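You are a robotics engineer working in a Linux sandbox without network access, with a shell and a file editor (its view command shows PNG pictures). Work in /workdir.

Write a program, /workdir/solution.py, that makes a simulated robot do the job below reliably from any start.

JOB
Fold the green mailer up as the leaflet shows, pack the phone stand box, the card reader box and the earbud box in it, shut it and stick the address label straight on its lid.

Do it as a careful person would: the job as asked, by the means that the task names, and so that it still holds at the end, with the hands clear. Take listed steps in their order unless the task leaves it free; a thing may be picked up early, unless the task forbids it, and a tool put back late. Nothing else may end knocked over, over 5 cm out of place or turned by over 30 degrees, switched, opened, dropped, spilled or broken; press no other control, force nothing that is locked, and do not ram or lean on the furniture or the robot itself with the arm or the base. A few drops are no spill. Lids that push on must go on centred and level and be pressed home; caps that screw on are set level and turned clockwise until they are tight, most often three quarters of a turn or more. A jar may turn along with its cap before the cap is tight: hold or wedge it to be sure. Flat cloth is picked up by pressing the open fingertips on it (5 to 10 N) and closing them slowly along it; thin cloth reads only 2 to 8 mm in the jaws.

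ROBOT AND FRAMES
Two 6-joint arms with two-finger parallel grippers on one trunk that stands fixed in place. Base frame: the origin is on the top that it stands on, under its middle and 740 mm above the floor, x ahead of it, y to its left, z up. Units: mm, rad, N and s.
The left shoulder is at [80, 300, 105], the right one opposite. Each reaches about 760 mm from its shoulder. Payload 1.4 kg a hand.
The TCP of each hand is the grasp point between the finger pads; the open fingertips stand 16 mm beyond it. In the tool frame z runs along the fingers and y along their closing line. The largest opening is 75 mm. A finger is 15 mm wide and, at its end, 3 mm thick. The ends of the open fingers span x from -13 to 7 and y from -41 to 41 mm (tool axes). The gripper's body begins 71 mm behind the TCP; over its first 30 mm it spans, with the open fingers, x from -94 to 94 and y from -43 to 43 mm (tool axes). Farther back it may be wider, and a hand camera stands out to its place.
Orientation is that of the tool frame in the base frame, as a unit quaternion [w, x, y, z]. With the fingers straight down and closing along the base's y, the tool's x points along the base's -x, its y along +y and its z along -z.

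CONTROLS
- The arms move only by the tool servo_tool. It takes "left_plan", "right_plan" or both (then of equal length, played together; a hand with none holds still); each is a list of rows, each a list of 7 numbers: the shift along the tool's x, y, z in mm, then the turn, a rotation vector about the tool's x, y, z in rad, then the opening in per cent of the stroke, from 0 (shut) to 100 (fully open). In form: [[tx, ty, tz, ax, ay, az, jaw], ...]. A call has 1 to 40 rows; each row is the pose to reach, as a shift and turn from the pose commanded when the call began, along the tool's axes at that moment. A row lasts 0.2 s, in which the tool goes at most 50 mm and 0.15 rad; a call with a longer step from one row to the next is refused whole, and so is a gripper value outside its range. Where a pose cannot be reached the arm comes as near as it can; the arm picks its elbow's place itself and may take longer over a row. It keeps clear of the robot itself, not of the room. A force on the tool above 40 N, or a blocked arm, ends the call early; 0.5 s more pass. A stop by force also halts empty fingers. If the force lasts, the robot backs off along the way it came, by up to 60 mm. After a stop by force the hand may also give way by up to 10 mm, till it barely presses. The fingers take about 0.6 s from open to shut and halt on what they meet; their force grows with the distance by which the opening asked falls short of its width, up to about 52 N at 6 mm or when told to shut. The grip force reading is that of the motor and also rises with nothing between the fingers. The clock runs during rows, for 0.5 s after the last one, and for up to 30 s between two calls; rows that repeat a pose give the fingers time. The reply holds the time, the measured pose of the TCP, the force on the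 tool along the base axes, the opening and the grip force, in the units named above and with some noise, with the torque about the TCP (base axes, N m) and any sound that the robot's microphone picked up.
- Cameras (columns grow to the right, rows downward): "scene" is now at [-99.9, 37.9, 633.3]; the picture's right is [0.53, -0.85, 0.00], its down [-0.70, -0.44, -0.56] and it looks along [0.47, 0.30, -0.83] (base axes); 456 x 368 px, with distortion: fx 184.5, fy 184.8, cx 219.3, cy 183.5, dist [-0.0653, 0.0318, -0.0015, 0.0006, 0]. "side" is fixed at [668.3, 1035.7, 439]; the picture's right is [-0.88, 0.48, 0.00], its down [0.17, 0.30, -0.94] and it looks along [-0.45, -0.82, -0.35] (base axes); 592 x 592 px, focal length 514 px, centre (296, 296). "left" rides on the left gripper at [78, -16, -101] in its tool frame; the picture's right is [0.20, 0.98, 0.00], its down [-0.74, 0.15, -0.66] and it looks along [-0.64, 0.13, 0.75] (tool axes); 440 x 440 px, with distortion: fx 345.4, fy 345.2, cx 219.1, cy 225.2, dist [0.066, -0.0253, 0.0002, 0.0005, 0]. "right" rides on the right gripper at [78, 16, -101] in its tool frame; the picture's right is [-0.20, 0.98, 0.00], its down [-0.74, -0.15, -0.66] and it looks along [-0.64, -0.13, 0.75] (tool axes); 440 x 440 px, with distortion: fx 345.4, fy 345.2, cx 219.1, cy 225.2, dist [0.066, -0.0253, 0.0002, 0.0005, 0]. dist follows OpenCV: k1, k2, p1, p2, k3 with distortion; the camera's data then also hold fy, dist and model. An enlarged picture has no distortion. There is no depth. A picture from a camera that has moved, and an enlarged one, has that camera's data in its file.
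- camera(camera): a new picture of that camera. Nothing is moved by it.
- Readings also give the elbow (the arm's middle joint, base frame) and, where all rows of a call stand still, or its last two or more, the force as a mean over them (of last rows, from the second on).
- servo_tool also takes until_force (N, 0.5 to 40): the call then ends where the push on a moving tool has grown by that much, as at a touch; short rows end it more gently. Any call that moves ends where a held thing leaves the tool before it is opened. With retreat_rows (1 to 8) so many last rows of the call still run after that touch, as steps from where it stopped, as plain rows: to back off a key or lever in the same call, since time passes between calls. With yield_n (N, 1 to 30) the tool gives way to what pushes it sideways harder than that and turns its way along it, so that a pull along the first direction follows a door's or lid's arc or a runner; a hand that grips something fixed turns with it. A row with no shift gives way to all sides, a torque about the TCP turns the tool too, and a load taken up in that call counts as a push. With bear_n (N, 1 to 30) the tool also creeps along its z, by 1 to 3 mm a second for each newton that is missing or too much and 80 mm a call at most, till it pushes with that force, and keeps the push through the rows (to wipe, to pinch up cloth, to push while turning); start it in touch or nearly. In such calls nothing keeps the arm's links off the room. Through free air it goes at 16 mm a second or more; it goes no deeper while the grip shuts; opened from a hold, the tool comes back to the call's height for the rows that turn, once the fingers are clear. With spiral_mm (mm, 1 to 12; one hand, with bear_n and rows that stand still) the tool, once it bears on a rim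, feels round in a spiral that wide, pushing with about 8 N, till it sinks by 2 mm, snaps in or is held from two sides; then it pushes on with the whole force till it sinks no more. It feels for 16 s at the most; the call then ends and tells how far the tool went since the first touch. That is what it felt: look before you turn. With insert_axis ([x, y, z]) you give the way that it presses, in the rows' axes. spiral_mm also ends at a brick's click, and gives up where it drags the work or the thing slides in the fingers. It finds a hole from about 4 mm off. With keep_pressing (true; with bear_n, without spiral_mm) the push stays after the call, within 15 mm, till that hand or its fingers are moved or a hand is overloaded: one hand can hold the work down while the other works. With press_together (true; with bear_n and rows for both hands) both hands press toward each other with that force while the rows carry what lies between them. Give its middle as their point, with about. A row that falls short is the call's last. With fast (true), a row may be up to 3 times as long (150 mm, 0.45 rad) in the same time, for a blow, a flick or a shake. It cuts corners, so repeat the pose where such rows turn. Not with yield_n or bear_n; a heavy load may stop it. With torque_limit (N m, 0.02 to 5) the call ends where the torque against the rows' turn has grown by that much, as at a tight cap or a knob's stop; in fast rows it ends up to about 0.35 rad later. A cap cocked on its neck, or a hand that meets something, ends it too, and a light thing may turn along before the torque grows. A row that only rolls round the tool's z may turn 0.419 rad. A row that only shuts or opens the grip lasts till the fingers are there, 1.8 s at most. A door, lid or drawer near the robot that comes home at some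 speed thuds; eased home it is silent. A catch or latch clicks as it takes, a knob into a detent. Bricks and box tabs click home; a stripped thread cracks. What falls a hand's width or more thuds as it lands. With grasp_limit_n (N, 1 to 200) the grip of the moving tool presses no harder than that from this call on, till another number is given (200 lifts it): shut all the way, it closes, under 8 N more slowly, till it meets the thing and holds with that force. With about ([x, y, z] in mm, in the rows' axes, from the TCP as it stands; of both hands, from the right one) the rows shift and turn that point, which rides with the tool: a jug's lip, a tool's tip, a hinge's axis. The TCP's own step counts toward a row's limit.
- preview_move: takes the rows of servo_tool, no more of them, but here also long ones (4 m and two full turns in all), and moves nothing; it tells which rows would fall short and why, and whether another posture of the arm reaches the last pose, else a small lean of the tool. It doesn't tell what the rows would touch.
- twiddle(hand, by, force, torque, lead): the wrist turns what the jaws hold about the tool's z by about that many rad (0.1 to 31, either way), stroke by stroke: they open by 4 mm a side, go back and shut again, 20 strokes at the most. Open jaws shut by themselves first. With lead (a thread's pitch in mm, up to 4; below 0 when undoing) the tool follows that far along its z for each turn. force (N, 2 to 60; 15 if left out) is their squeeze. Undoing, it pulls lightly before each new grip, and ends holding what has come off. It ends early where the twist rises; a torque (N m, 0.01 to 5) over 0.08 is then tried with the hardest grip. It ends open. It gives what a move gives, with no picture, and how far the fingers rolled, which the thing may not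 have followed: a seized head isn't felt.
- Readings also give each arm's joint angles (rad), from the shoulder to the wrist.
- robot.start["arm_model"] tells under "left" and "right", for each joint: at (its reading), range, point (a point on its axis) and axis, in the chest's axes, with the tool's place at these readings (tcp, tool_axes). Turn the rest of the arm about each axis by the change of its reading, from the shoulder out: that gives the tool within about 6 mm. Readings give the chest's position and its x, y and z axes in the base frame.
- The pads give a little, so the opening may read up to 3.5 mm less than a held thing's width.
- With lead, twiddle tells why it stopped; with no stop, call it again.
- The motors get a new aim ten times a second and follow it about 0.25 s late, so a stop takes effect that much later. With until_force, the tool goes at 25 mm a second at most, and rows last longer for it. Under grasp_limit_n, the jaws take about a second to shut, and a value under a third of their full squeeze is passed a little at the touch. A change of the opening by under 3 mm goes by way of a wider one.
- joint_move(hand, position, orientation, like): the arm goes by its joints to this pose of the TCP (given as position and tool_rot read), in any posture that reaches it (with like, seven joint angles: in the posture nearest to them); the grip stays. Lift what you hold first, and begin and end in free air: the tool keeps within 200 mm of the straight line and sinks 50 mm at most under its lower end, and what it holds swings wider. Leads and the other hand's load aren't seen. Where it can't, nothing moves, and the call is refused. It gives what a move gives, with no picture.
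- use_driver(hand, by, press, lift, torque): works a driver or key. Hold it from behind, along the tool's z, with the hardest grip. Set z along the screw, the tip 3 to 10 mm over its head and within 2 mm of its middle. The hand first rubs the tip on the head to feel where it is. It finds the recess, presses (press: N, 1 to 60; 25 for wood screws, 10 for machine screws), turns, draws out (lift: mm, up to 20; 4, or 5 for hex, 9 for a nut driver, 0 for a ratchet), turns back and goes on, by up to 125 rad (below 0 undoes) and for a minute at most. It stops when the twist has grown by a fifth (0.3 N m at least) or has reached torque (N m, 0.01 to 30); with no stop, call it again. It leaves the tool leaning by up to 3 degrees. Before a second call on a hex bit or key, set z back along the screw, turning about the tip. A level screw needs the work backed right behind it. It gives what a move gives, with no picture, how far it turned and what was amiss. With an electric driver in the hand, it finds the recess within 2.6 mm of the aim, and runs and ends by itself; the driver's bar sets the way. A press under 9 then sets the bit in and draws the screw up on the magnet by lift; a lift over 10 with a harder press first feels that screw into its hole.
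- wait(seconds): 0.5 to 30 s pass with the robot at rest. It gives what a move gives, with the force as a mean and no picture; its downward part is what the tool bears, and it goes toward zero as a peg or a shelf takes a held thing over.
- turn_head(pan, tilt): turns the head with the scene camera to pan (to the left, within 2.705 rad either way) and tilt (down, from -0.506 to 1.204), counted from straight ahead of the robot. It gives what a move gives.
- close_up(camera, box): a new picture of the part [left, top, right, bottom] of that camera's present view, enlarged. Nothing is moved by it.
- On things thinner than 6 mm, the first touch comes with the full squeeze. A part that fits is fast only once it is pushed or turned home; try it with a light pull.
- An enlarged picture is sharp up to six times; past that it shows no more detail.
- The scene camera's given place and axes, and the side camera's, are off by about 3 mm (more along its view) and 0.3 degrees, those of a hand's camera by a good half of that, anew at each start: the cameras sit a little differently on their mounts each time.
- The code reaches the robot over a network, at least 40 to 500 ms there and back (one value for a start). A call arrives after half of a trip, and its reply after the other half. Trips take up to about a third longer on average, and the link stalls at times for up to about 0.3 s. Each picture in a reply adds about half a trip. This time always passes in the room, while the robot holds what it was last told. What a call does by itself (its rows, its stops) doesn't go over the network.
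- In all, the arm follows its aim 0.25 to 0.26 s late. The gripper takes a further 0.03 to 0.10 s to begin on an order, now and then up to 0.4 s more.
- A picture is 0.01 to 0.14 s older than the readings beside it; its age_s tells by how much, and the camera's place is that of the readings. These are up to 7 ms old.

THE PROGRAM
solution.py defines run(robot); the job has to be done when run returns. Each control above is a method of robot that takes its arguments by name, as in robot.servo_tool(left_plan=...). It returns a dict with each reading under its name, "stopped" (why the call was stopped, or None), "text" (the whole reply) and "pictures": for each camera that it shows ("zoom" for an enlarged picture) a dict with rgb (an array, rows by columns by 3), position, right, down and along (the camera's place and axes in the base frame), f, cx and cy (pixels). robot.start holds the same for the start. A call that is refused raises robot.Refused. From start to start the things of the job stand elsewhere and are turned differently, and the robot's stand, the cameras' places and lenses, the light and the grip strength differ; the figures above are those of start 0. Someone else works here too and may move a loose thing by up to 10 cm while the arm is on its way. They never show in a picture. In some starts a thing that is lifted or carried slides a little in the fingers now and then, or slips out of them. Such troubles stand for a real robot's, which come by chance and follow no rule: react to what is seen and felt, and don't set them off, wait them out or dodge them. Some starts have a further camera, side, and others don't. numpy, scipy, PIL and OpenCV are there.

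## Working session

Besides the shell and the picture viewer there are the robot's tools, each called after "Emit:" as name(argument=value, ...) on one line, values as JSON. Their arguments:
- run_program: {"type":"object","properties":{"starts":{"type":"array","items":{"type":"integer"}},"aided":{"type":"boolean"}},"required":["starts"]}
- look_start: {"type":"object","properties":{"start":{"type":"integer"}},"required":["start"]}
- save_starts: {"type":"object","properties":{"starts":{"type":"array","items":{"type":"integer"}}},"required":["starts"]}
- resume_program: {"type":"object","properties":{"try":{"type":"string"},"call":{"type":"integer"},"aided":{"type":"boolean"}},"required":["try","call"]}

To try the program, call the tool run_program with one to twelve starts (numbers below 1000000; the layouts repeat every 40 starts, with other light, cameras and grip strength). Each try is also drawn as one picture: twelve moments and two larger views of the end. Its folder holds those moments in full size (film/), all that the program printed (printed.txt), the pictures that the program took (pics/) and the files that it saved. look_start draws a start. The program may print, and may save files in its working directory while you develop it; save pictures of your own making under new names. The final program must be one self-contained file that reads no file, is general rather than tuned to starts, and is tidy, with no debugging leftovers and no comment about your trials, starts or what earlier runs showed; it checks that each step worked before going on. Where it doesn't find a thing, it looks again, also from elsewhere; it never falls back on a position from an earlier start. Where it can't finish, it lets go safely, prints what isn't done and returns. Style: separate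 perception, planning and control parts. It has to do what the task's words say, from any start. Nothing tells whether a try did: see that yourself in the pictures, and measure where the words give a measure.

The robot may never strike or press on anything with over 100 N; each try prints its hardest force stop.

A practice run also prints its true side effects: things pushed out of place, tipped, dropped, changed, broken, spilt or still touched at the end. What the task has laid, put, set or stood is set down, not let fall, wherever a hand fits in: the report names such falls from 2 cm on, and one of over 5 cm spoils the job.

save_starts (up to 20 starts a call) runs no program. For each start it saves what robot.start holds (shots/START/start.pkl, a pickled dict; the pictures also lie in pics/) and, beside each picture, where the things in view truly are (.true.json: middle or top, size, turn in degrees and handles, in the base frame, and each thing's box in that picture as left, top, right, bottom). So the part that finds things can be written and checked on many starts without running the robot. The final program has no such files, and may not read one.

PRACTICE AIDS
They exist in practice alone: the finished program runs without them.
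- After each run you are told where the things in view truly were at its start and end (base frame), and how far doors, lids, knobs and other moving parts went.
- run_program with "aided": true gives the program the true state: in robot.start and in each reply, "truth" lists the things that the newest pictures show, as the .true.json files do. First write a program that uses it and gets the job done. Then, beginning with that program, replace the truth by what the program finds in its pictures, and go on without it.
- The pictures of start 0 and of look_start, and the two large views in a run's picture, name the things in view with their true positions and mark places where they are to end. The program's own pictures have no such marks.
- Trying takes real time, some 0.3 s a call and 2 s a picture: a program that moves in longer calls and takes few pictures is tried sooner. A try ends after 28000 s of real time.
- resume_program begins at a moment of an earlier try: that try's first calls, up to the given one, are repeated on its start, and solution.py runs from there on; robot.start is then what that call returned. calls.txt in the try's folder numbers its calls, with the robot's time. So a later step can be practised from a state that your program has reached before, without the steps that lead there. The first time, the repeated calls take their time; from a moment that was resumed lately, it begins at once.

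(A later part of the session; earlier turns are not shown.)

```bash
cd /workdir; wc dev/p*.py dev/x.py dev/e.py; cat dev/b.sh; cat dev/e.py; cat dev/x.py
```

```text
   170    899   6215 dev/p0_geom.py
   358   2595  20086 dev/p1_see.py
   173   1162   8664 dev/p1_v1.py
   288   1970  14896 dev/p1_v2.py
   136   1017   7105 dev/p2_arm.py
    86    544   4215 dev/p2_old.py
   189    983   8500 dev/p3_ctl.py
   394   2708  20836 dev/p4_plan.py
   520   4063  29050 dev/p5_moves.py
   252   1774  12928 dev/p5_old.py
   286   2010  14765 dev/p5_v2.py
   198   1143  10167 dev/p6_v2.py
   412   2256  21657 dev/p6_work.py
   368   2206  20140 dev/p7_eyes.py
   330   1940  17728 dev/p7_v1.py
   205    883   9348 dev/p8_job.py
   107    463   7835 dev/x.py
    21     65    921 dev/e.py
  4493  28681 235056 total
cd /workdir; cat dev/p0_geom.py dev/p1_see.py dev/p2_arm.py dev/p7_eyes.py dev/p4_plan.py dev/p5_moves.py dev/p3_ctl.py dev/p6_work.py dev/p8_job.py dev/dbg.py dev/x.py dev/e.py > solution.py; python3 -m py_compile solution.py
def main(robot):
    c=X.get(robot,1); W=FLAT_PLACES[0]
    c.do('survey',c.survey)
    for n in ITEMS:
        if n in c.room.things: c.do('park '+n[:4],c.park,n,[blend(c.room.place,W,t) for t in (0,.5,1)]+[EAR_PLACES[0],SIDE_PLACES['+'][0],SIDE_PLACES['-'][0]])
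    c.do('pf',c.lift,'front',45,tries=4)
    c.do('slide',c.move_mailer,W,15)
    for t in '-+': c.do('pi'+t,c.lift,'inner'+t,20,tries=3)
    c.do('bend',c.stand_front)
    c.do('crease',c.lift_back)
    c.do('back',c.stand_back)
    for n in ('front ear-','back ear-','front ear+','back ear+'): c.do(n,c.turn_ear,n)
    for t in '-+': c.do('curl'+t,c.curl,t)
    for t in '-+':
        c.do('roll'+t,c.lock_side,t,tries=2)
    for t in '+-': c.do('wing'+t,c.turn_wing,'wing'+t)
    for n in ITEMS:
        if n in c.room.things: c.do(n,c.pack,n)
    c.do('tb',c.crease_lid,tries=1)
    c.do('ti',c.shut_lid,tries=1)
    c.do('label',c.stick_label,tries=1)

# ---- dev experiment helper (aided)
import os
TN={'front':'front wall','back':'back wall','lid':'lid','tuck':'tuck flap'}
for t_,s_ in (('+','right'),('-','left')):
    for a_,b_ in (('front ear','front ear'),('back ear','back ear'),('outer','outer wall'),('top','wall top'),('inner','inner wall'),('wing','lid wing')): TN[a_+t_]=s_+' '+b_
class Proxy:
    def __init__(s,robot): s.r=robot; s.n=0; s.start=robot.start; s.Refused=robot.Refused; s.tr={}; s.last=[]; s.t=0; s.note(robot.start)
    def note(s,r):
        T=r.get('truth') or []; s.truth=T; s.t=r.get('time_s',s.t)
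        for t in T: s.tr[t['name'].replace('green mailer ','')]=t
        s.last=[t['name'].replace('green mailer ','') for t in T]
        for l in r.get('text','').splitlines():
            if 'heard' in l or 'sound' in l.lower(): print('  SOUND',l[:100])
    def __getattr__(s,k):
        def f(**a): s.n+=1; r=getattr(s.r,k)(**a); s.note(r); return r
        return f
def ang(a): return ' '.join('%s=%.0f'%(k.replace('ront ear','e').replace('ack ear','e'),v) for k,v in a.items() if abs(v)>1.5)
class XE(Eyes):
    TRUE=True; LOG=False
    def truth_angles(s): R=s.robot; return {n:R.tr[t]['now'] for n,t in TN.items() if t in R.last}
    def track(s,view,worked=()):
        R=s.robot; ta=s.truth_angles(); before=copy.deepcopy(s.belief)
        if 'TW' in globals():
            M=TW.body('floor'); s.expect(TW.angles(),0.7,place=flat_pose(*M[:2,3],yaw_of(M))); s.belief.blur('mailer',[.3,.3,.003],slice(3)); return True
        t=time.time(); ok=Eyes.track(s,view,worked); met=s.belief.met; o=''; A=s.angles
        if 'green mailer' in R.last:
            m=R.tr['green mailer']; o='err %s %.1f t%.0f'%(np.round(s.place[:2,3]-m['centre'][:2]).astype(int),wrap(np.degrees(yaw_of(s.place))-m['yaw'],90),m.get('tilt',0))
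        off={n:a for n,a in ta.items() if abs(A[n]-a)>6 and n[:3]!='top'}
        s.k=getattr(s,'k',0)+1; s.off={**{n:a for n,a in getattr(s,'off',{}).items() if n not in ta},**off}
        print('   see%d'%s.k,view.source,ok,'%d/%d'%(met.sum(),len(met)),o,'%.1fs'%(time.time()-t),*['%s=%.0f~%.0f(%.0f)'%(n.replace(' ear','e'),A[n],s.doubt(n),a) for n,a in off.items()])
        v=copy.copy(view); v.eye=None; v.known={}; v.smooth=v.shares=None
        dump((v,before['mailer'],before.spread('mailer'),s.belief['mailer'],ta,ok,R.truth),'v%03d.pkl'%s.k)
        return ok
def fix(c):
    for d in (c.room.things,c.room.fixtures):
        for v in d.values(): Solid.__init__(v,v.pose,v.outline,v.low,v.high)
    c.room.__dict__.setdefault('filled',0); c.room.caution=0; c.failures=0; return c
class X(Job):
    @staticmethod
    def get(robot,verbose=1):
        P=Proxy(robot)
        if 'arm_model' in robot.start and robot.start.get('time_s',0)<2:
            c=X.__new__(X); A=Arms(P); Hands.__init__(c,A,XE(A)); c.loose=['label',*ITEMS]; c.done=[]; c.n=0; c.side=View(robot.start['pictures']['side']) if 'side' in robot.start['pictures'] else None
        else:
            t0=robot.start['time_s']; print('t0',t0)
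            for f in sorted(glob.glob('/workdir/runs/*/ck_*.pkl'),key=lambda f:(abs(float(f.split('_')[-1][:-4])-t0)//3,-int(f.split('/')[3][:3])))[:12]:
                c,P.n,P.tr=undump(f); e=max(np.abs(c.arms[h].q-np.array(robot.start[h+'_joint angles'])[JOINTS]).max() for h in HANDS)
                if e<.02: break
            else: raise Exception('no checkpoint')
            print('resumed',f)
        if 'TW' in globals():
            M=TW.body('floor'); c.eyes.belief.put('mailer',np.r_[M[:2,3],yaw_of(M),np.zeros(len(CARD_SHAPE.creases))],np.full(3+len(CARD_SHAPE.creases),.01)); c.expect(TW.angles(),.7)
            for h in HANDS: c.eyes.belief.put(h,0*Kinematics.SPREAD,Kinematics.SPREAD*.01)
            for n in TW.loose:
                if n in ITEMS and np.linalg.norm(TW.body(n)[:2,3]-M[:2,3])<30: c.room.filled=54; c.loose.remove(n)
                elif n in ITEMS: B=TW.body(n); c.eyes.belief.put(n,[*B[:2,3],yaw_of(B)],[1,1,.01])
            c.eyes.recall(c.eyes.belief); c.refresh(); X.look_round=X.look; c.first=os.environ['FROM']; c.side=None
        fix(c)
        c.robot=c.arms.robot=c.eyes.robot=P; c.verbose=verbose; c.room.__dict__.setdefault('filled',0); c.__dict__.setdefault('loose',['label',*ITEMS]); c.__dict__.setdefault('holding',None); return c
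    def do(s,tag,f,*a,tries=4):
        if getattr(s,'first',None) in (tag,None): s.first=None
        if tag in s.done or s.first: return
        t=time.time(); s.attempt(f,*a,tries=tries); s.done.append(tag); s.obs(tag); P=s.robot; s.arms.wait(0.5)
        s.robot=s.arms.robot=s.eyes.robot=None
        dump((s,P.n,P.tr),'ck_%s_%.1f.pkl'%(tag.replace(' ','_'),P.t)); s.robot=s.arms.robot=s.eyes.robot=P
        M=s.room.place; print('DONE',tag,'call',P.n,'t=%.0f'%P.t,np.round(M[:2,3]),'%.0f'%np.degrees(yaw_of(M)),ang(s.angles))
    def look(s,*h,**k):
        Job.look(s,*h,**k); bad={n:a for n,a in getattr(s.eyes,'off',{}).items() if abs(s.angles[n]-a)>14}; s.eyes.off={}
        if bad and s.FIX: print('FIX',{n:'%.0f>%.0f'%(s.angles[n],a) for n,a in bad.items()}); s.expect(bad,2)
    FIX=True
    def way(s,hand,start,goal,openings,solids,balls,load=None):
        w=Job.way(s,hand,start,goal,openings,solids,balls,load)
        if not w:
            kin=s.arms[hand].kin; f=lambda q,o:'%.0f/%.0f'%(clearance(arm_balls(kin,q[None],o),solids)[0],robot_clearance(kin,arm_balls(kin,q[None],o),balls)[0])
            print('   noway',hand,np.round(np.degrees(start)),f(start,openings[0]),np.round(np.degrees(goal)),f(goal,openings[1]))
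            s.nw=getattr(s,'nw',0)+1; dump((hand,kin,start,goal,openings,solids,balls,load),'noway%d.pkl'%s.nw)
        return w
    def obs(s,tag): pass
    def snap(s,P,half=100,tag=''):
        if s.side is None: return
        c=s.side; uv=c.project(np.array(P,float)); k=c.f[0]*half/apply(inv(c.pose),P)[2]
        try: r=s.arms.take(s.robot.close_up(camera='side',box=[int(uv[0]-k),int(uv[1]-k),int(uv[0]+k),int(uv[1]+k)]))
        except s.robot.Refused: return
        s.save(r['pictures']['zoom'],tag)
    def cam(s,cam,tag=''): s.save(s.arms.take(s.robot.camera(camera=cam))['pictures'][cam],tag)
    def save(s,p,tag):
        s.n+=1; cv2.imwrite('s%02d_%s.png'%(s.n,tag.replace(' ','_')),(255*(p['rgb'][:,:,::-1]/255.)**0.7).astype(np.uint8))
    def trace(s,h,st,effort,lag):
        if not s.verbose: return
        if st.tag=='feel': print('  feel %.1f'%lag); return
        if s.verbose==2 and st.tag=='down': s.snap(s.arms[h].tip,55,'down')
        A=s.arms; R=s.robot; a=A[h]; B=inv(s.room.place); now={n:R.tr[t]['now'] for n,t in TN.items() if t in R.last and (abs(R.tr[t]['now']-s.angles.get(n,0))>2.5 or abs(st.angles.get(n,0)-s.angles.get(n,0))>2.5)}
        m=R.tr.get('green mailer'); err=apply(B@a.pose,st.spot)-apply(st.pose,st.spot)
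        print(' ',st.tag or '',np.round(apply(B@a.pose,st.spot)).astype(int),'e',np.round(err).astype(int),'f%.0f l%.1f'%(effort,lag),'w%.1f g%.0f'%(a.opening,a.grip),np.round(B[:3,:3]@a.force).astype(int),'M%s y%.0f t%.0f'%(np.round(apply(B,m['centre'])[:2]).astype(int),wrap(m['yaw']-np.degrees(yaw_of(s.room.place)),90),m.get('tilt',0)) if 'green mailer' in R.last else '',ang(now))
    def planned(s,plan):
        plan=Job.planned(s,plan)
        f=lambda T:'b%.0f d%.0f'%(bearing_of(T[:3,2]),np.degrees(np.arcsin(-T[2,2])))
        if s.verbose: print('PLAN',plan.hand,'%.1f'%plan.cost,f(plan.stations[0].pose),'->',f(plan.stations[-1].pose),'hold '+str(np.round(apply(plan.holder[-2].pose,(0,0,TIP))[:2]))+f(plan.holder[-2].pose) if plan.holder else '')
        return plan

import sys,traceback
def run(robot):
    out=sys.stdout; sys.stdout=open('log.txt','w',1)
    try: main(robot)
    except Exception as e: traceback.print_exc(limit=-3,file=sys.stdout); print(repr(e)[:100],file=out)
    finally: sys.stdout=out
```

```bash
cd /workdir; cat dev/p8_job.py; cat dev/p6_work.py
```

```text
# ----------------------------------------------------------------------------
# The job, step by step
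# ----------------------------------------------------------------------------

class Job(Hands):

    def __init__(self, robot):
        arms = Arms(robot)
        super().__init__(arms, Eyes(arms))
        self.loose = ["label", *ITEMS]

    def attempt(self, step, *args, tries=5):
        """Runs a step; after trouble it frees the hands, looks again and starts the step anew."""
        self.room.caution = 0
        for self.failures in range(tries):
            try:
                return step(*args)
            except Trouble as trouble:
                print(f"{step.__name__}: {trouble}")
                self.come_free()
                self.room.caution += 7 * ("would meet" in str(trouble))
                if self.failures == tries - 1:
                    raise
                self.look_round()

    def look(self, hand=None, worked=()):
        """Looks at the mailer from a hand and from the head, and from elsewhere till the creases worked on have been seen."""
        eyes = self.eyes
        if hand:
            eyes.track(eyes.hand_view(hand), worked)
        eyes.track(eyes.head_view(apply(eyes.place, (-50, 0, 40)), 230), [name for name in worked if eyes.doubt(name) > 3.5])
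        self.refresh()
        for name in list(worked) * 2:
            if eyes.doubt(name) > 3.5 and self.go_to_see(hand, name):
                eyes.track(eyes.hand_view(hand), [name])
                self.refresh()

    def go_to_see(self, hand, name):
        """Takes a hand's camera to a place nearby from which a panel's edges show."""
        arm, poses = self.arms[hand], panel_poses(self.room.place, self.angles)
        aim = apply(poses[name], (*PANELS[name].outline.mean(0), 0))
        q = lookouts(self.room, self.angles, hand, arm.mount, [aim], (200, 330), self.rng, [self.balls(other(hand))])
        way = np.linalg.norm(q - arm.true_q, axis=1)
        q, way = q[np.argsort(way)[:15]], np.sort(way)[:15]
        shown = np.array([np.sum(CARD_SHAPE.edges(poses, (T @ arm.mount)[:3, 3])[0] == list(PANELS).index(name)) for T in arm.kin.forward(q)])
        orders = [[(hand, q[i], arm.jaw)] for i in np.argsort(12 * way - np.minimum(shown, 25))[:3] if shown[i] >= 10]
        if orders:
            self.travel(*orders)
        return bool(orders)

    def confirm(self, hand, least):
        """Looks whether some creases have kept at least so many degrees."""
        self.look(hand, list(least))
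        for name, angle in least.items():
            if self.angles[name] + self.angles.get("top" + name[-1], 0) * ("inner" in name) < angle:
                raise Trouble(f"the {name} panel did not stay folded")

    def look_round(self):
        self.look()
        view = self.eyes.whole_view()
        self.eyes.ground.add(view)
        for name in self.loose:
            self.eyes.find_box(view, name)
        self.refresh()

    def survey(self):
        """Finds the things, and learns how each arm errs by looking at the blank from several postures."""
        eyes, view = self.eyes, self.eyes.scene_view(self.eyes.head)
        if not eyes.find_blank(view):
            raise Trouble("the mailer was not found")
        for name in ("label", *ITEMS):
            eyes.find_box(view, name)
        self.refresh()
        aims = apply(self.room.place, [(x, y, 0) for x in (-90, 0, 80) for y in (-130, 0, 130)])
        for hand in sorted(HANDS, key=lambda h: np.linalg.norm(self.arms[h].tip - aims[4])):
            arm, used = self.arms[hand], []
            self.make_way(other(hand), [np.array([[*aims[4][:2], z, 200] for z in (100, 300)])])
            for _ in range(8):
                q = lookouts(self.room, {}, hand, arm.mount, aims, (260, 380), self.rng, [self.balls(other(hand))])
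                fresh = np.min([np.minimum(np.linalg.norm(q - each, axis=1), 1.3) for each in used], 0) if used else 0
                self.travel([(hand, q[np.argmax(fresh - 0.3 * np.linalg.norm(q - arm.true_q, axis=1))], FULL)])
                if eyes.fit(eyes.hand_view(hand), "mailer", rough=len(used) < 3):
                    used.append(arm.true_q)
                self.refresh()
                if len(used) == 5:
                    break
            else:
                raise Trouble(f"the {hand} arm could not be calibrated")
        for point in ((200, -500), (-350, -300), (-350, 300), (200, 500), self.room.place[:2, 3]):
            view = eyes.turn_head(point)
            eyes.ground.add(view)
            for name in ("label", *ITEMS):
                if name not in eyes.belief:
                    eyes.find_box(view, name)
        self.room.table, self.room.fixtures = eyes.ground.outline(), eyes.ground.fixtures()
        self.refresh()

    def park(self, name, places):
        """Moves a box out of the way of the blank at some places, if it is in it."""
        box = self.room.things[name]
        if distance_to_blank(box.corners[:, :2], places).min() < 70:
            plan = plan_transfer(self.room, self.angles, name, parking(self.room, self.eyes.ground, name, places))
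            if plan:
                T = self.transfer(plan, name)
                self.eyes.belief.put(name, [*T[:2, 3], yaw_of(T)], [4, 4, 0.08])
                found = self.eyes.find_box(self.eyes.hand_view(plan.hand), name) or self.eyes.find_box(self.eyes.whole_view(), name)
                self.refresh()
                if not found:
                    raise Trouble(f"the {name} was lost on the way")

    def planned(self, plan):
        if plan is None:
            raise Trouble("no way to do it was found")
        return plan

    def arranged(self, places, planner, *args):
        """A plan for a move. Where it cannot be done as the mailer lies, that is first moved to one of some places."""
        places = sorted(places, key=lambda place: np.dot(gap(self.room.place, place), (1, 150)))
        plan = planner(self.room, self.angles, *args)
        while plan is None and places:
            place = places.pop(0)
            if self.room.card_clearance(place, self.angles) > 5 and planner(self.room.at(place), self.angles, *args):
                self.move_mailer(place, 10)
                plan = planner(self.room, self.angles, *args)
        return self.planned(plan)

    def lift(self, name, wanted):
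        """Pinches a flap up till it rests at an angle."""
        plan = self.arranged(FLAT_PLACES * (name != "front"), plan_pinch, name)
        self.pinch(plan, name, wanted)
        self.confirm(plan.hand, {name: wanted - 6})

    def move_mailer(self, goal, tolerance=30):
        for _ in range(5):
            distance, turn = gap(self.room.place, goal)
            if distance + 150 * turn < tolerance:
                return
            plan = self.planned(plan_slide(self.room, self.angles, goal))
            self.slide(plan)
            self.look(plan.hand)
        raise Trouble("the mailer did not follow")

    def stand_front(self):
        plan = self.arranged(FLAT_PLACES, plan_bend_front)
        self.bend_front(plan, 15)
        self.confirm(plan.hand, {"front": 76})

    def lift_back(self):
        plan = self.arranged(FLAT_PLACES, plan_crease_back)
        self.crease_back(plan, 14)
        self.confirm(plan.hand, {"back": 25})

    def stand_back(self):
        plan = self.arranged(BACK_PLACES, plan_fold_back)
        self.fold(plan, 15, "back", 86)
        self.confirm(plan.hand, {"back": 74})

    def turn_ear(self, name):
        plan = self.arranged(EAR_PLACES, plan_ear, name)
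        self.fold(plan, 10, name, 80)
        self.confirm(plan.hand, {name: 55})

    def curl(self, tag):
        plan = self.arranged(EAR_PLACES, plan_curl, tag)
        self.fold(plan, 3, "outer" + tag, 50)
        self.confirm(plan.hand, {"outer" + tag: 32})

    def lock_side(self, tag):
        plan = self.arranged(SIDE_PLACES[tag], plan_roll, tag)
        self.roll(plan, tag)
        self.confirm(plan.hand, {"outer" + tag: 82, "inner" + tag: 160})

    def turn_wing(self, name):
        plan = self.arranged(WING_PLACES[name[-1]], plan_wing, name)
        self.fold(plan, 18, name, 95)
        self.confirm(plan.hand, {name: 84})

    def pack(self, name):
        """Puts a box in the middle of the mailer, on what lies there."""
        plan = self.arranged(PACK_PLACES, plan_pack, name)
        T = self.transfer(plan, name)
        if not (self.eyes.sees_top(self.eyes.hand_view(plan.hand), name, T) or self.eyes.sees_top(self.eyes.head_view(T[:3, 3], 120), name, T)):
            raise Trouble(f"the {name} is not seen in the mailer")
        self.loose.remove(name)
        self.eyes.belief.forget(name)
        self.room.filled += ITEMS[name].size[2]
        self.refresh()

    def crease_lid(self):
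        plan = self.arranged(LID_PLACES, plan_bend_tuck)
        self.bend_tuck(plan)
        self.confirm(plan.hand, {"tuck": 35})

    def shut_lid(self):
        plan = self.planned(plan_tuck_in(self.room, self.angles))
        self.tuck_in(plan, 15)
        self.confirm(plan.hand, {"lid": 85})

    def stick_label(self):
        plan = self.planned(plan_label(self.room, self.angles, flat_pose(*self.eyes.belief["label"])))
        if not self.take_label(plan):
            raise Trouble("the label did not come off")
        self.lay_label(plan)


# ----------------------------------------------------------------------------
# Control, part 2: carrying out plans
# ----------------------------------------------------------------------------

SQUEEZE = 13


class Hands:
    """Takes the hands through free air and along the stations of a plan."""

    def __init__(self, arms, eyes):
        self.arms, self.eyes = arms, eyes
        self.room = Room({hand: arms[hand].kin for hand in HANDS}, np.eye(4), {})
        self.angles = {}
        self.rng = np.random.default_rng(0)
        self.holder = self.carrier = self.holding = None
        self.failures = 0  # of the step at hand

    def refresh(self):
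        self.room.place, self.room.things, self.angles = self.eyes.place, self.eyes.solids(), self.eyes.angles

    def expect(self, *args, **more):
        self.eyes.expect(*args, **more)
        self.refresh()

    def glance(self, hand):
        """Lines a hand up with the mailer by its own camera."""
        was = self.room.place
        self.eyes.track(self.eyes.hand_view(hand))
        self.refresh()
        distance, turn = gap(was, self.room.place)
        if distance + 150 * turn > 25:
            raise Trouble("the mailer has moved")

    def balls(self, hand):
        arm = self.arms[hand]
        return coarse(arm_balls(arm.kin, arm.true_q, arm.opening))

    def check(self, why):
        if why:
            raise Trouble(why)

    def way(self, hand, start, goal, openings, solids, balls, load=None):
        """Rows that lead through free air from some true joint angles to others, or None."""
        kin = self.arms[hand].kin
        way = route(kin, start, goal, openings, solids, balls, self.rng, self.room.caution, load)
        return way and [(stop - kin.departure(stop - kin.errors[:6]), np.zeros(6), jaw if load is None else 0) for stop, jaw in way]

    def travel(self, *orders):
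        """Takes the first of some orders for which the ways are free; each is a list of hand, true joint angles and opening."""
        solids = self.room.solids(self.angles)
        for legs in orders:
            now, ways = {hand: (self.arms[hand].true_q, self.arms[hand].opening) for hand in HANDS}, []
            for hand, q, opening in legs:
                balls = coarse(arm_balls(self.arms[other(hand)].kin, *now[other(hand)]))
                ways.append({hand: self.way(hand, now[hand][0], q, (now[hand][1], opening), solids, [balls])})
                now[hand] = q, opening
                if not ways[-1][hand]:
                    break
            else:
                for way in ways:
                    self.check(self.arms.play(way, grasp_limit_n=200))
                return
        raise Trouble("there is no free way for the hands")

    def leg(self, hand, station):
        return hand, self.arms[hand].kin.solve(self.room.place @ station.pose)[0], station.opening

    def legs_aside(self, hand, balls):
        """The leg that takes a hand clear of some balls, if it is not."""
        arm = self.arms[hand]
        if ball_clearance(arm_balls(arm.kin, arm.true_q[None], arm.opening), balls)[0] > 25:
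            return []
        q = np.column_stack([*grid(np.linspace(-1.6, 0.6, 12), (-0.2, 0.1, 0.4), (0.9, 1.3), (0.6, 1.1), [np.pi / 2], [0.0])])
        centres = arm_balls(arm.kin, q, arm.opening)
        free = np.minimum(clearance(centres, self.room.solids(self.angles)) + 15, robot_clearance(arm.kin, centres, [*balls, self.balls(other(hand))]))
        return [(hand, q[np.argmin(np.abs(q - arm.true_q) @ [3, 1, 1, 1, 1, 1] - free)], arm.jaw)]

    def make_way(self, hand, balls):
        self.travel(self.legs_aside(hand, balls))

    def passage(self, leg):
        """The balls that an arm passes through on the straight way to a leg's end, with room to spare."""
        arm = self.arms[leg[0]]
        return coarse(arm_balls(arm.kin, np.linspace(arm.true_q, leg[1], 6), arm.opening)) + [0, 0, 0, 15]

    def prepare(self, plan):
        """Brings the hands to the start of a plan, the holder pressing."""
        work, idle = self.leg(plan.hand, plan.stations[0]), other(plan.hand)
        if plan.holder:
            hold = self.leg(idle, plan.holder[-1])
            self.travel(self.legs_aside(plan.hand, [self.passage(hold)]) + [hold, work], self.legs_aside(idle, [self.passage(work)]) + [work, hold])
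            self.glance(idle)
            self.hold(idle, plan.holder)
        else:
            moving = [card_balls(s.place, s.angles) for s in plan.stations if s.place is not None]
            self.travel(self.legs_aside(idle, [self.passage(work), self.room.sweep(plan.hand, plan.stations), *moving]) + [work])

    def goal(self, station, force=NO_FORCE, opening=None):
        return Goal(self.room.place_at(station) @ station.pose, station.opening if opening is None else opening, force, station.spot)

    def hold(self, hand, stations, force=PRESS):
        """Presses the mailer down."""
        self.press(hand, self.room.place @ stations[-2].pose, force)
        self.holder, self.holding = hand, force

    def let_go(self):
        hand, self.holder = self.holder, None
        if hand:
            self.arms.move({hand: [Goal(force=-EZ * self.holding / 3), Goal(shift(14 * EZ) @ self.arms[hand].aim)]})

    def come_free(self):
        """After trouble: lets go of the mailer where it is and draws the hands back along their fingers."""
        self.let_go()
        hand, self.carrier = self.carrier, None
        if hand:
            self.arms.move({hand: [Goal(opening=45)]}, hold=3, grasp_limit_n=200)
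        for hand in HANDS:
            arm = self.arms[hand]
            if arm.tip[2] < 75:
                self.arms.move({hand: [Goal(shift(-60 * arm.aim[:3, 2]) @ arm.aim)]}, step=12)
< truncated lines 329-348 >
..., 0)
                continue
            push, effort = self.room.place[:3, :3] @ station.push, max(effort, 3.0 * bool(station.grip and station.push[2] > 0.2))
            for _ in range(4 if station is stations[-1] else 2):
                goal = self.goal(station, effort * push)
                self.step(hand, [goal], step=10)
                lag = (apply(goal.pose, station.spot) - apply(arm.pose, station.spot)) @ push
                self.trace(hand, station, effort, lag)
                if abs(lag) > 1:
                    effort = np.clip(effort + 0.9 * lag / max(push @ arm.softness(station.spot) @ push, 0.8), 0, 18)
                if abs(lag) < (1.5 if station is stations[-1] else 6):
                    break
        return effort, lag

    def trace(self, hand, station, effort, lag):
        pass

    def press(self, hand, T, force, spot=(1, 0, TIP)):
        """Sets the tool down at about a pose and presses there. Gives the pose at the height that it was found."""
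        self.step(hand, [Goal(shift(4 * EZ) @ T), Goal(shift(-5 * EZ) @ T)], step=4, hold=1)
        height = (apply(self.arms[hand].pose, spot) - apply(T, spot))[2]
        self.trace(hand, Station(T[None], 0, {}, spot=spot, tag="feel"), force, height)
        T = shift(height * EZ) @ T
        self.step(hand, [Goal(T, force=-force * t * EZ, spot=spot) for t in (0.6, 1)])
        return T

    def transfer(self, plan, name):
        """Carries a box from where the hand's camera finds it. Gives the pose in which it was set down."""
        hand, arm, was = plan.hand, self.arms[plan.hand], self.room.things[name]
        above, take, lifted, over, near, put, off = plan.stations
        place = self.room.place
        self.prepare(plan)
        found = self.eyes.find_box(self.eyes.hand_view(hand), name)
        self.refresh()
        box = self.room.things[name]
        distance, turn = gap(was.pose, box.pose)
        if not found or distance + 60 * turn > 30:
            raise Trouble(f"the {name} is not where it was")
        source = box.pose @ inv(was.pose) @ place
        held, solids = inv(source @ take.pose), self.room.solids(self.angles)
        del solids[name]
        ends = arm.kin.solve(np.array([source @ lifted.pose, place @ over.pose]))[0]
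        way = self.way(hand, *ends, [box.size[1]] * 2, solids, [self.balls(other(hand))], apply(held, box.corners))
        if not way:
            raise Trouble(f"there is no free way for the {name}")
        self.step(hand, [Goal(shift(22 * EZ) @ source @ take.pose)])
        self.arms.settle([hand], tolerance=2)
        self.step(hand, [Goal(source @ take.pose)], step=12)
        self.step(hand, [Goal(opening=0)], hold=2, grasp_limit_n=35)
        if abs(arm.opening - box.size[1]) > 5:
            self.step(hand, [Goal(opening=take.opening), Goal(source @ above.pose)], grasp_limit_n=200)
            raise Trouble(f"the {name} was missed")
        self.step(hand, [Goal(source @ lifted.pose)])
        if self.arms.play({hand: way}) and abs(arm.opening - box.size[1]) > 5:
            raise Trouble(f"the {name} slipped from the hand")
        self.arms.move({hand: [Goal(place @ over.pose), Goal(place @ near.pose)]}, step=20)
        self.arms.settle([hand])
        self.arms.move({hand: [Goal(place @ put.pose)]}, step=10)
        self.step(hand, [Goal(opening=put.opening)], hold=1, grasp_limit_n=200)
        self.step(hand, [Goal(place @ off.pose)], step=15)
        return place @ put.pose @ held @ box.pose

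    def take_wall(self, plan):
        """Grips the front wall, which stands it upright."""
        hand, (above, astride, grip) = plan.hand, plan.stations[:3]
        self.prepare(Plan(0, hand, plan.stations))
        self.glance(hand)
        self.follow(hand, [astride])
        self.carrier = hand
        self.step(hand, [self.goal(grip, opening=8), self.goal(grip, opening=0)], step=2, hold=3, grasp_limit_n=200)
        self.trace(hand, grip, 0, 0)
        if not 0.8 < self.arms[hand].opening < 8:
            raise Trouble("the front wall was not gripped")

    def free_wall(self, plan, grip, off, above):
        self.step(plan.hand, [self.goal(grip, opening=8), self.goal(off)], step=2)
        self.step(plan.hand, [self.goal(above)])
        self.carrier = None

    def carry(self, hand, stations):
        self.step(hand, [self.goal(s, opening=0) for s in stations], step=14, turn=0.06, holding=True)
        self.trace(hand, stations[-1], 0, 0)

    def slide(self, plan):
        """Moves the mailer by its front wall."""
        self.take_wall(plan)
        self.carry(plan.hand, plan.stations[3:-2])
        self.arms.settle([plan.hand], tolerance=2)
        self.free_wall(plan, *plan.stations[-3:])
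        self.expect({"front": min(self.angles["front"] + 9, 90)}, 7, plan.stations[-1].place, slip=4)

    def bend_front(self, plan, seconds):
        """Folds the front wall far over in the fingers and holds it so, that it may stay upright."""
        self.take_wall(plan)
        over, hand = plan.stations[3:-2], plan.hand
        self.carry(hand, over[:-1])
        self.arms.settle([hand], tries=2)
        self.arms.wait(seconds)
        self.trace(hand, over[-2], 0, 0)
        self.carry(hand, over[-2::-1] + over[-1:])
        self.free_wall(plan, *plan.stations[-3:])
        self.expect({"front": 90, "front ear+": -18, "front ear-": -18}, 8, slip=4)

    def crease_back(self, plan, seconds):
        """Lifts the floor by the front wall while the other hand pins the back wall to the table."""
        hand, place = plan.hand, self.room.place
        self.take_wall(plan)
        self.room.place, self.angles = place, plan.stations[2].angles
        self.travel([self.leg(other(hand), plan.holder[-1])])
        self.hold(other(hand), plan.holder)
        up, down = ([s for s in plan.stations if s.tag == tag] for tag in ("up", "down"))
        self.carry(hand, up)
        self.arms.wait(seconds)
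        self.trace(hand, up[-1], 0, 0)
        self.carry(hand, down[:1])
        self.let_go()
        self.room.place, self.angles = down[0].place, down[0].angles
        self.make_way(other(hand), [self.room.sweep(hand, down), *[card_balls(s.place, s.angles) for s in down]])
        self.room.place = place
        self.carry(hand, down[1:])
        self.free_wall(plan, *plan.stations[-3:])
        self.expect({"back": down[0].angles["back"]}, 10, slip=6)

    def pinch(self, plan, name, wanted):
        """Pinches a flap up, again and again till it should rest at the angle wanted."""
        hand, arm = plan.hand, self.arms[plan.hand]
        self.prepare(plan)
        _, near, _, down, *lift = plan.stations
        self.follow(hand, [near])
        first, length = -1 if lift[-1].pose[2, 1] > 0 else 1, FLAPS[name][0]
        axis, most = self.room.place[:3, :3] @ PANELS[name].axis, np.degrees(gap(down.pose, lift[-1].pose)[1])
        nudge = (0, 3, 5, -2)[self.failures % 4] * outward(name)
        T, corners = self.room.place @ shift(nudge) @ down.pose, tip_corners(down.opening, first)
        inner = corners[apply(T, corners)[:, 2] < apply(T, corners)[:, 2].min() + 1].mean(0)
        middle = inner * [1, 0, 1]
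        seated = self.press(hand, turn_about(apply(T, inner), -axis * CARD / down.opening) @ T, PRESS, middle)
        seated = turn_about(apply(seated, middle), axis * (rotvec(arm.pose[:3, :3] @ seated[:3, :3].T) @ axis)) @ seated
        rest, held = self.angles.get(name, 0) + self.angles.get("top" + name[-1], 0), True
        pivot = by_crease = apply(seated, inner)

        def rolled(angle, width, opening=None, share=1.0, press=PRESS):
            """The hand rolled about the inner fingertip, which bears that share more of the push than the outer one."""
            spot = inner + first * (width - down.opening) / 2 * EY
            T = turn_about(pivot, axis * np.radians(angle)) @ seated
            return Goal(shift(pivot - apply(T, spot)) @ T, opening, -press * EZ, middle + (spot - middle) * share)

        def holds(goals, squeeze, **options):
            why = self.arms.move({hand: goals}, turn=0.1, grasp_limit_n=squeeze, **options)
            if why: print("   ", why[:90])
            self.trace(hand, down, 0, np.degrees(rotvec(arm.pose[:3, :3] @ seated[:3, :3].T) @ axis))
            return not why and arm.opening > (42 if rest < 10 else 8)

        for _ in range(4):
            reach, flat, roll = length * np.cos(np.radians(rest)), rest < 10, 3
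            held = holds([rolled(3 * t, reach + 3, 0, t) for t in [0, 0, 0, *np.linspace(0, 1, 28 if flat else 6)]], 7)
            if held and flat:
                held = holds([rolled(a, arm.opening, share=t) for a, t in ((1.5, 0.5), (0, 0), (-1, -0.3))], 7, hold=3)
                pivot = pivot * EZ + apply(arm.pose, inner + first * (arm.opening + 2 - down.opening) / 2 * EY) * [1, 1, 0]
                held = held and holds([rolled(a, arm.opening + 2, share=t) for a, t in ((-1, -0.3), (-1, -0.3), (0, 0.3), (1, 1))], SQUEEZE)
            if held:
                roll = most
                held = holds([rolled(a, arm.opening + 2) for a in np.linspace(4, most, 13)], SQUEEZE if flat else 11, hold=6)
            if held:
                rest = max(rest, rest_after(most - 10 + np.degrees(np.arccos(min((arm.opening + 5.5) / length, 1)))))
            self.arms.move({hand: [rolled(roll, FULL, FULL, press=PRESS / 2), rolled(3, FULL, press=0)]}, step=6, turn=0.1, grasp_limit_n=200)
            if not held or rest >= wanted:
                break
            pivot = by_crease - 2 * self.room.place[:3, :3] @ outward(name)
            self.step(hand, [Goal(shift(5 * EZ) @ arm.aim), Goal(shift(5 * EZ) @ rolled(3, FULL).pose), rolled(0, FULL, share=0, press=0)])
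        self.step(hand, [Goal(shift(-65 * arm.aim[:3, 2]) @ arm.aim)], step=12)
        self.expect({name: rest}, 8 if held else 30, slip=4)

    def fold(self, plan, seconds, name, rest):
        """Pushes a panel along a plan, holds it there for a while, and eases it back to where it rests."""
        self.prepare(plan)
        effort, lag = self.follow(plan.hand, plan.stations[1:])
        if seconds:
            self.arms.wait(seconds)
        self.trace(plan.hand, plan.stations[-1], effort, lag)
        pushes = [s for s in plan.stations if s.push is not None][::-1]
        last = next((s for s in pushes if s.angles[name] < rest - 5), pushes[-1])
        back = pushes[1:pushes.index(last) + 1]
        R = self.room.place[:3, :3]
        goals = [self.goal(s, R @ s.push * effort * 0.7 * max(0, s.angles[name] - rest) / (pushes[0].angles[name] - rest)) for s in back]
        self.step(plan.hand, goals + [Goal(shift(-8 * R @ last.push) @ self.room.place @ last.pose)], step=14)
        self.let_go()
        self.expect({name: rest}, 10, slip=4)

    def bend_tuck(self, plan):
        """Creases the tuck flap."""
        hand, (above, astride, grip, *led, loose, off) = plan.hand, plan.stations
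        self.prepare(plan)
        self.glance(hand)
        self.follow(hand, [astride])
        self.carrier = hand
        self.step(hand, [self.goal(grip, opening=8), self.goal(grip, opening=0)], hold=3, grasp_limit_n=200)
        self.trace(hand, grip, 0, 0)
        if not 0.8 < self.arms[hand].opening < 8:
            raise Trouble("the tuck flap was not gripped")
        for station in led:
            along = self.room.place[:3, :3] @ panel_poses(np.eye(4), station.angles)["lid"][:3, 0]
            self.step(hand, [self.goal(station, along * station.press, 0)], step=8, turn=0.09, hold=1)
            self.trace(hand, station, 0, 0)
        self.step(hand, [self.goal(loose)], hold=1)
        self.step(hand, [self.goal(off)])
        self.carrier = None
        self.expect({name: off.angles[name] for name in ("lid", "tuck")}, 8, slip=6)

    def tuck_in(self, plan, seconds):
        """Shuts the lid with the tuck flap inside the front wall, and holds it shut for a while."""
        hand, (near, *led, shut, off) = plan.hand, plan.stations
        self.prepare(plan)
        self.follow(hand, [near])
        for station in led:
            self.step(hand, [self.goal(station)], step=8, turn=0.08)
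            self.trace(hand, station, 0, 0)
        self.step(hand, [self.goal(shut), self.goal(shut, -10 * EZ)], step=6, hold=2)
        self.arms.wait(seconds)
        self.trace(hand, shut, 0, 0)
        self.step(hand, [self.goal(shut), self.goal(off)], step=8)
        self.expect({"lid": 90, "tuck": 90, "wing+": 92, "wing-": 92}, 5, slip=6)

    def take_label(self, plan):
        """Peels the label off the feeder. Tells whether it came."""
        hand, arm = plan.hand, self.arms[plan.hand]
        above, under, take, peeling, peeled = plan.stations[:5]
        self.prepare(Plan(0, hand, plan.stations))
        self.arms.settle([hand])
        self.step(hand, [self.goal(under)], step=10)
        self.arms.settle([hand])
        self.step(hand, [self.goal(take, opening=16), self.goal(take)], step=3, hold=3, grasp_limit_n=200)
        self.trace(hand, take, 0, 0)
        self.step(hand, [self.goal(peeling)], step=3, hold=2)
        self.trace(hand, peeling, 0, 0)
        if apply(arm.aim, (0, 0, TIP))[2] - arm.tip[2] > 10:
            self.step(hand, [self.goal(take), self.goal(under), self.goal(above)], step=5)
            return False
        self.step(hand, [self.goal(peeled)], step=8)
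        return True

    def lay_label(self, plan):
        """Lays the label on the lid, and draws the finger from under it while the other hand holds it down."""
        hand, (over, *laying, loose, drawn, off) = plan.hand, plan.stations[5:]
        self.make_way(other(hand), [self.room.sweep(hand, [over, *laying]), self.passage(self.leg(hand, over))])
        self.travel([self.leg(hand, over)])
        self.step(hand, [self.goal(laying[0])])
        self.arms.settle([hand])
        self.trace(hand, over, 0, 0)
        for station in laying[1:]:
            self.step(hand, [self.goal(station)], step=5)
            self.trace(hand, station, 0, 0)
        self.travel([self.leg(other(hand), plan.holder[-1])])
        self.hold(other(hand), plan.holder, 10)
        for station in (loose, drawn, off):
            self.step(hand, [self.goal(station)], step=5)
            self.trace(hand, station, 0, 0)
        self.let_go()

    def roll(self, plan, tag):
        """Rolls an inner wall over and squeezes it against the outer one till its tabs are home."""
        hand, (*rolling, squeeze, loose, off) = plan.hand, plan.stations
        self.prepare(plan)
        self.follow(hand, rolling)
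        self.step(hand, [self.goal(squeeze), Goal(opening=0)], step=4, hold=3, grasp_limit_n=200)
        self.trace(hand, squeeze, 0, 0)
        self.step(hand, [self.goal(loose)], hold=1)
        self.trace(hand, loose, 0, 0)
        self.step(hand, [self.goal(off)])
        self.let_go()
        self.expect(side_at(self.angles, tag, 90, 180), 8, slip=4)
```

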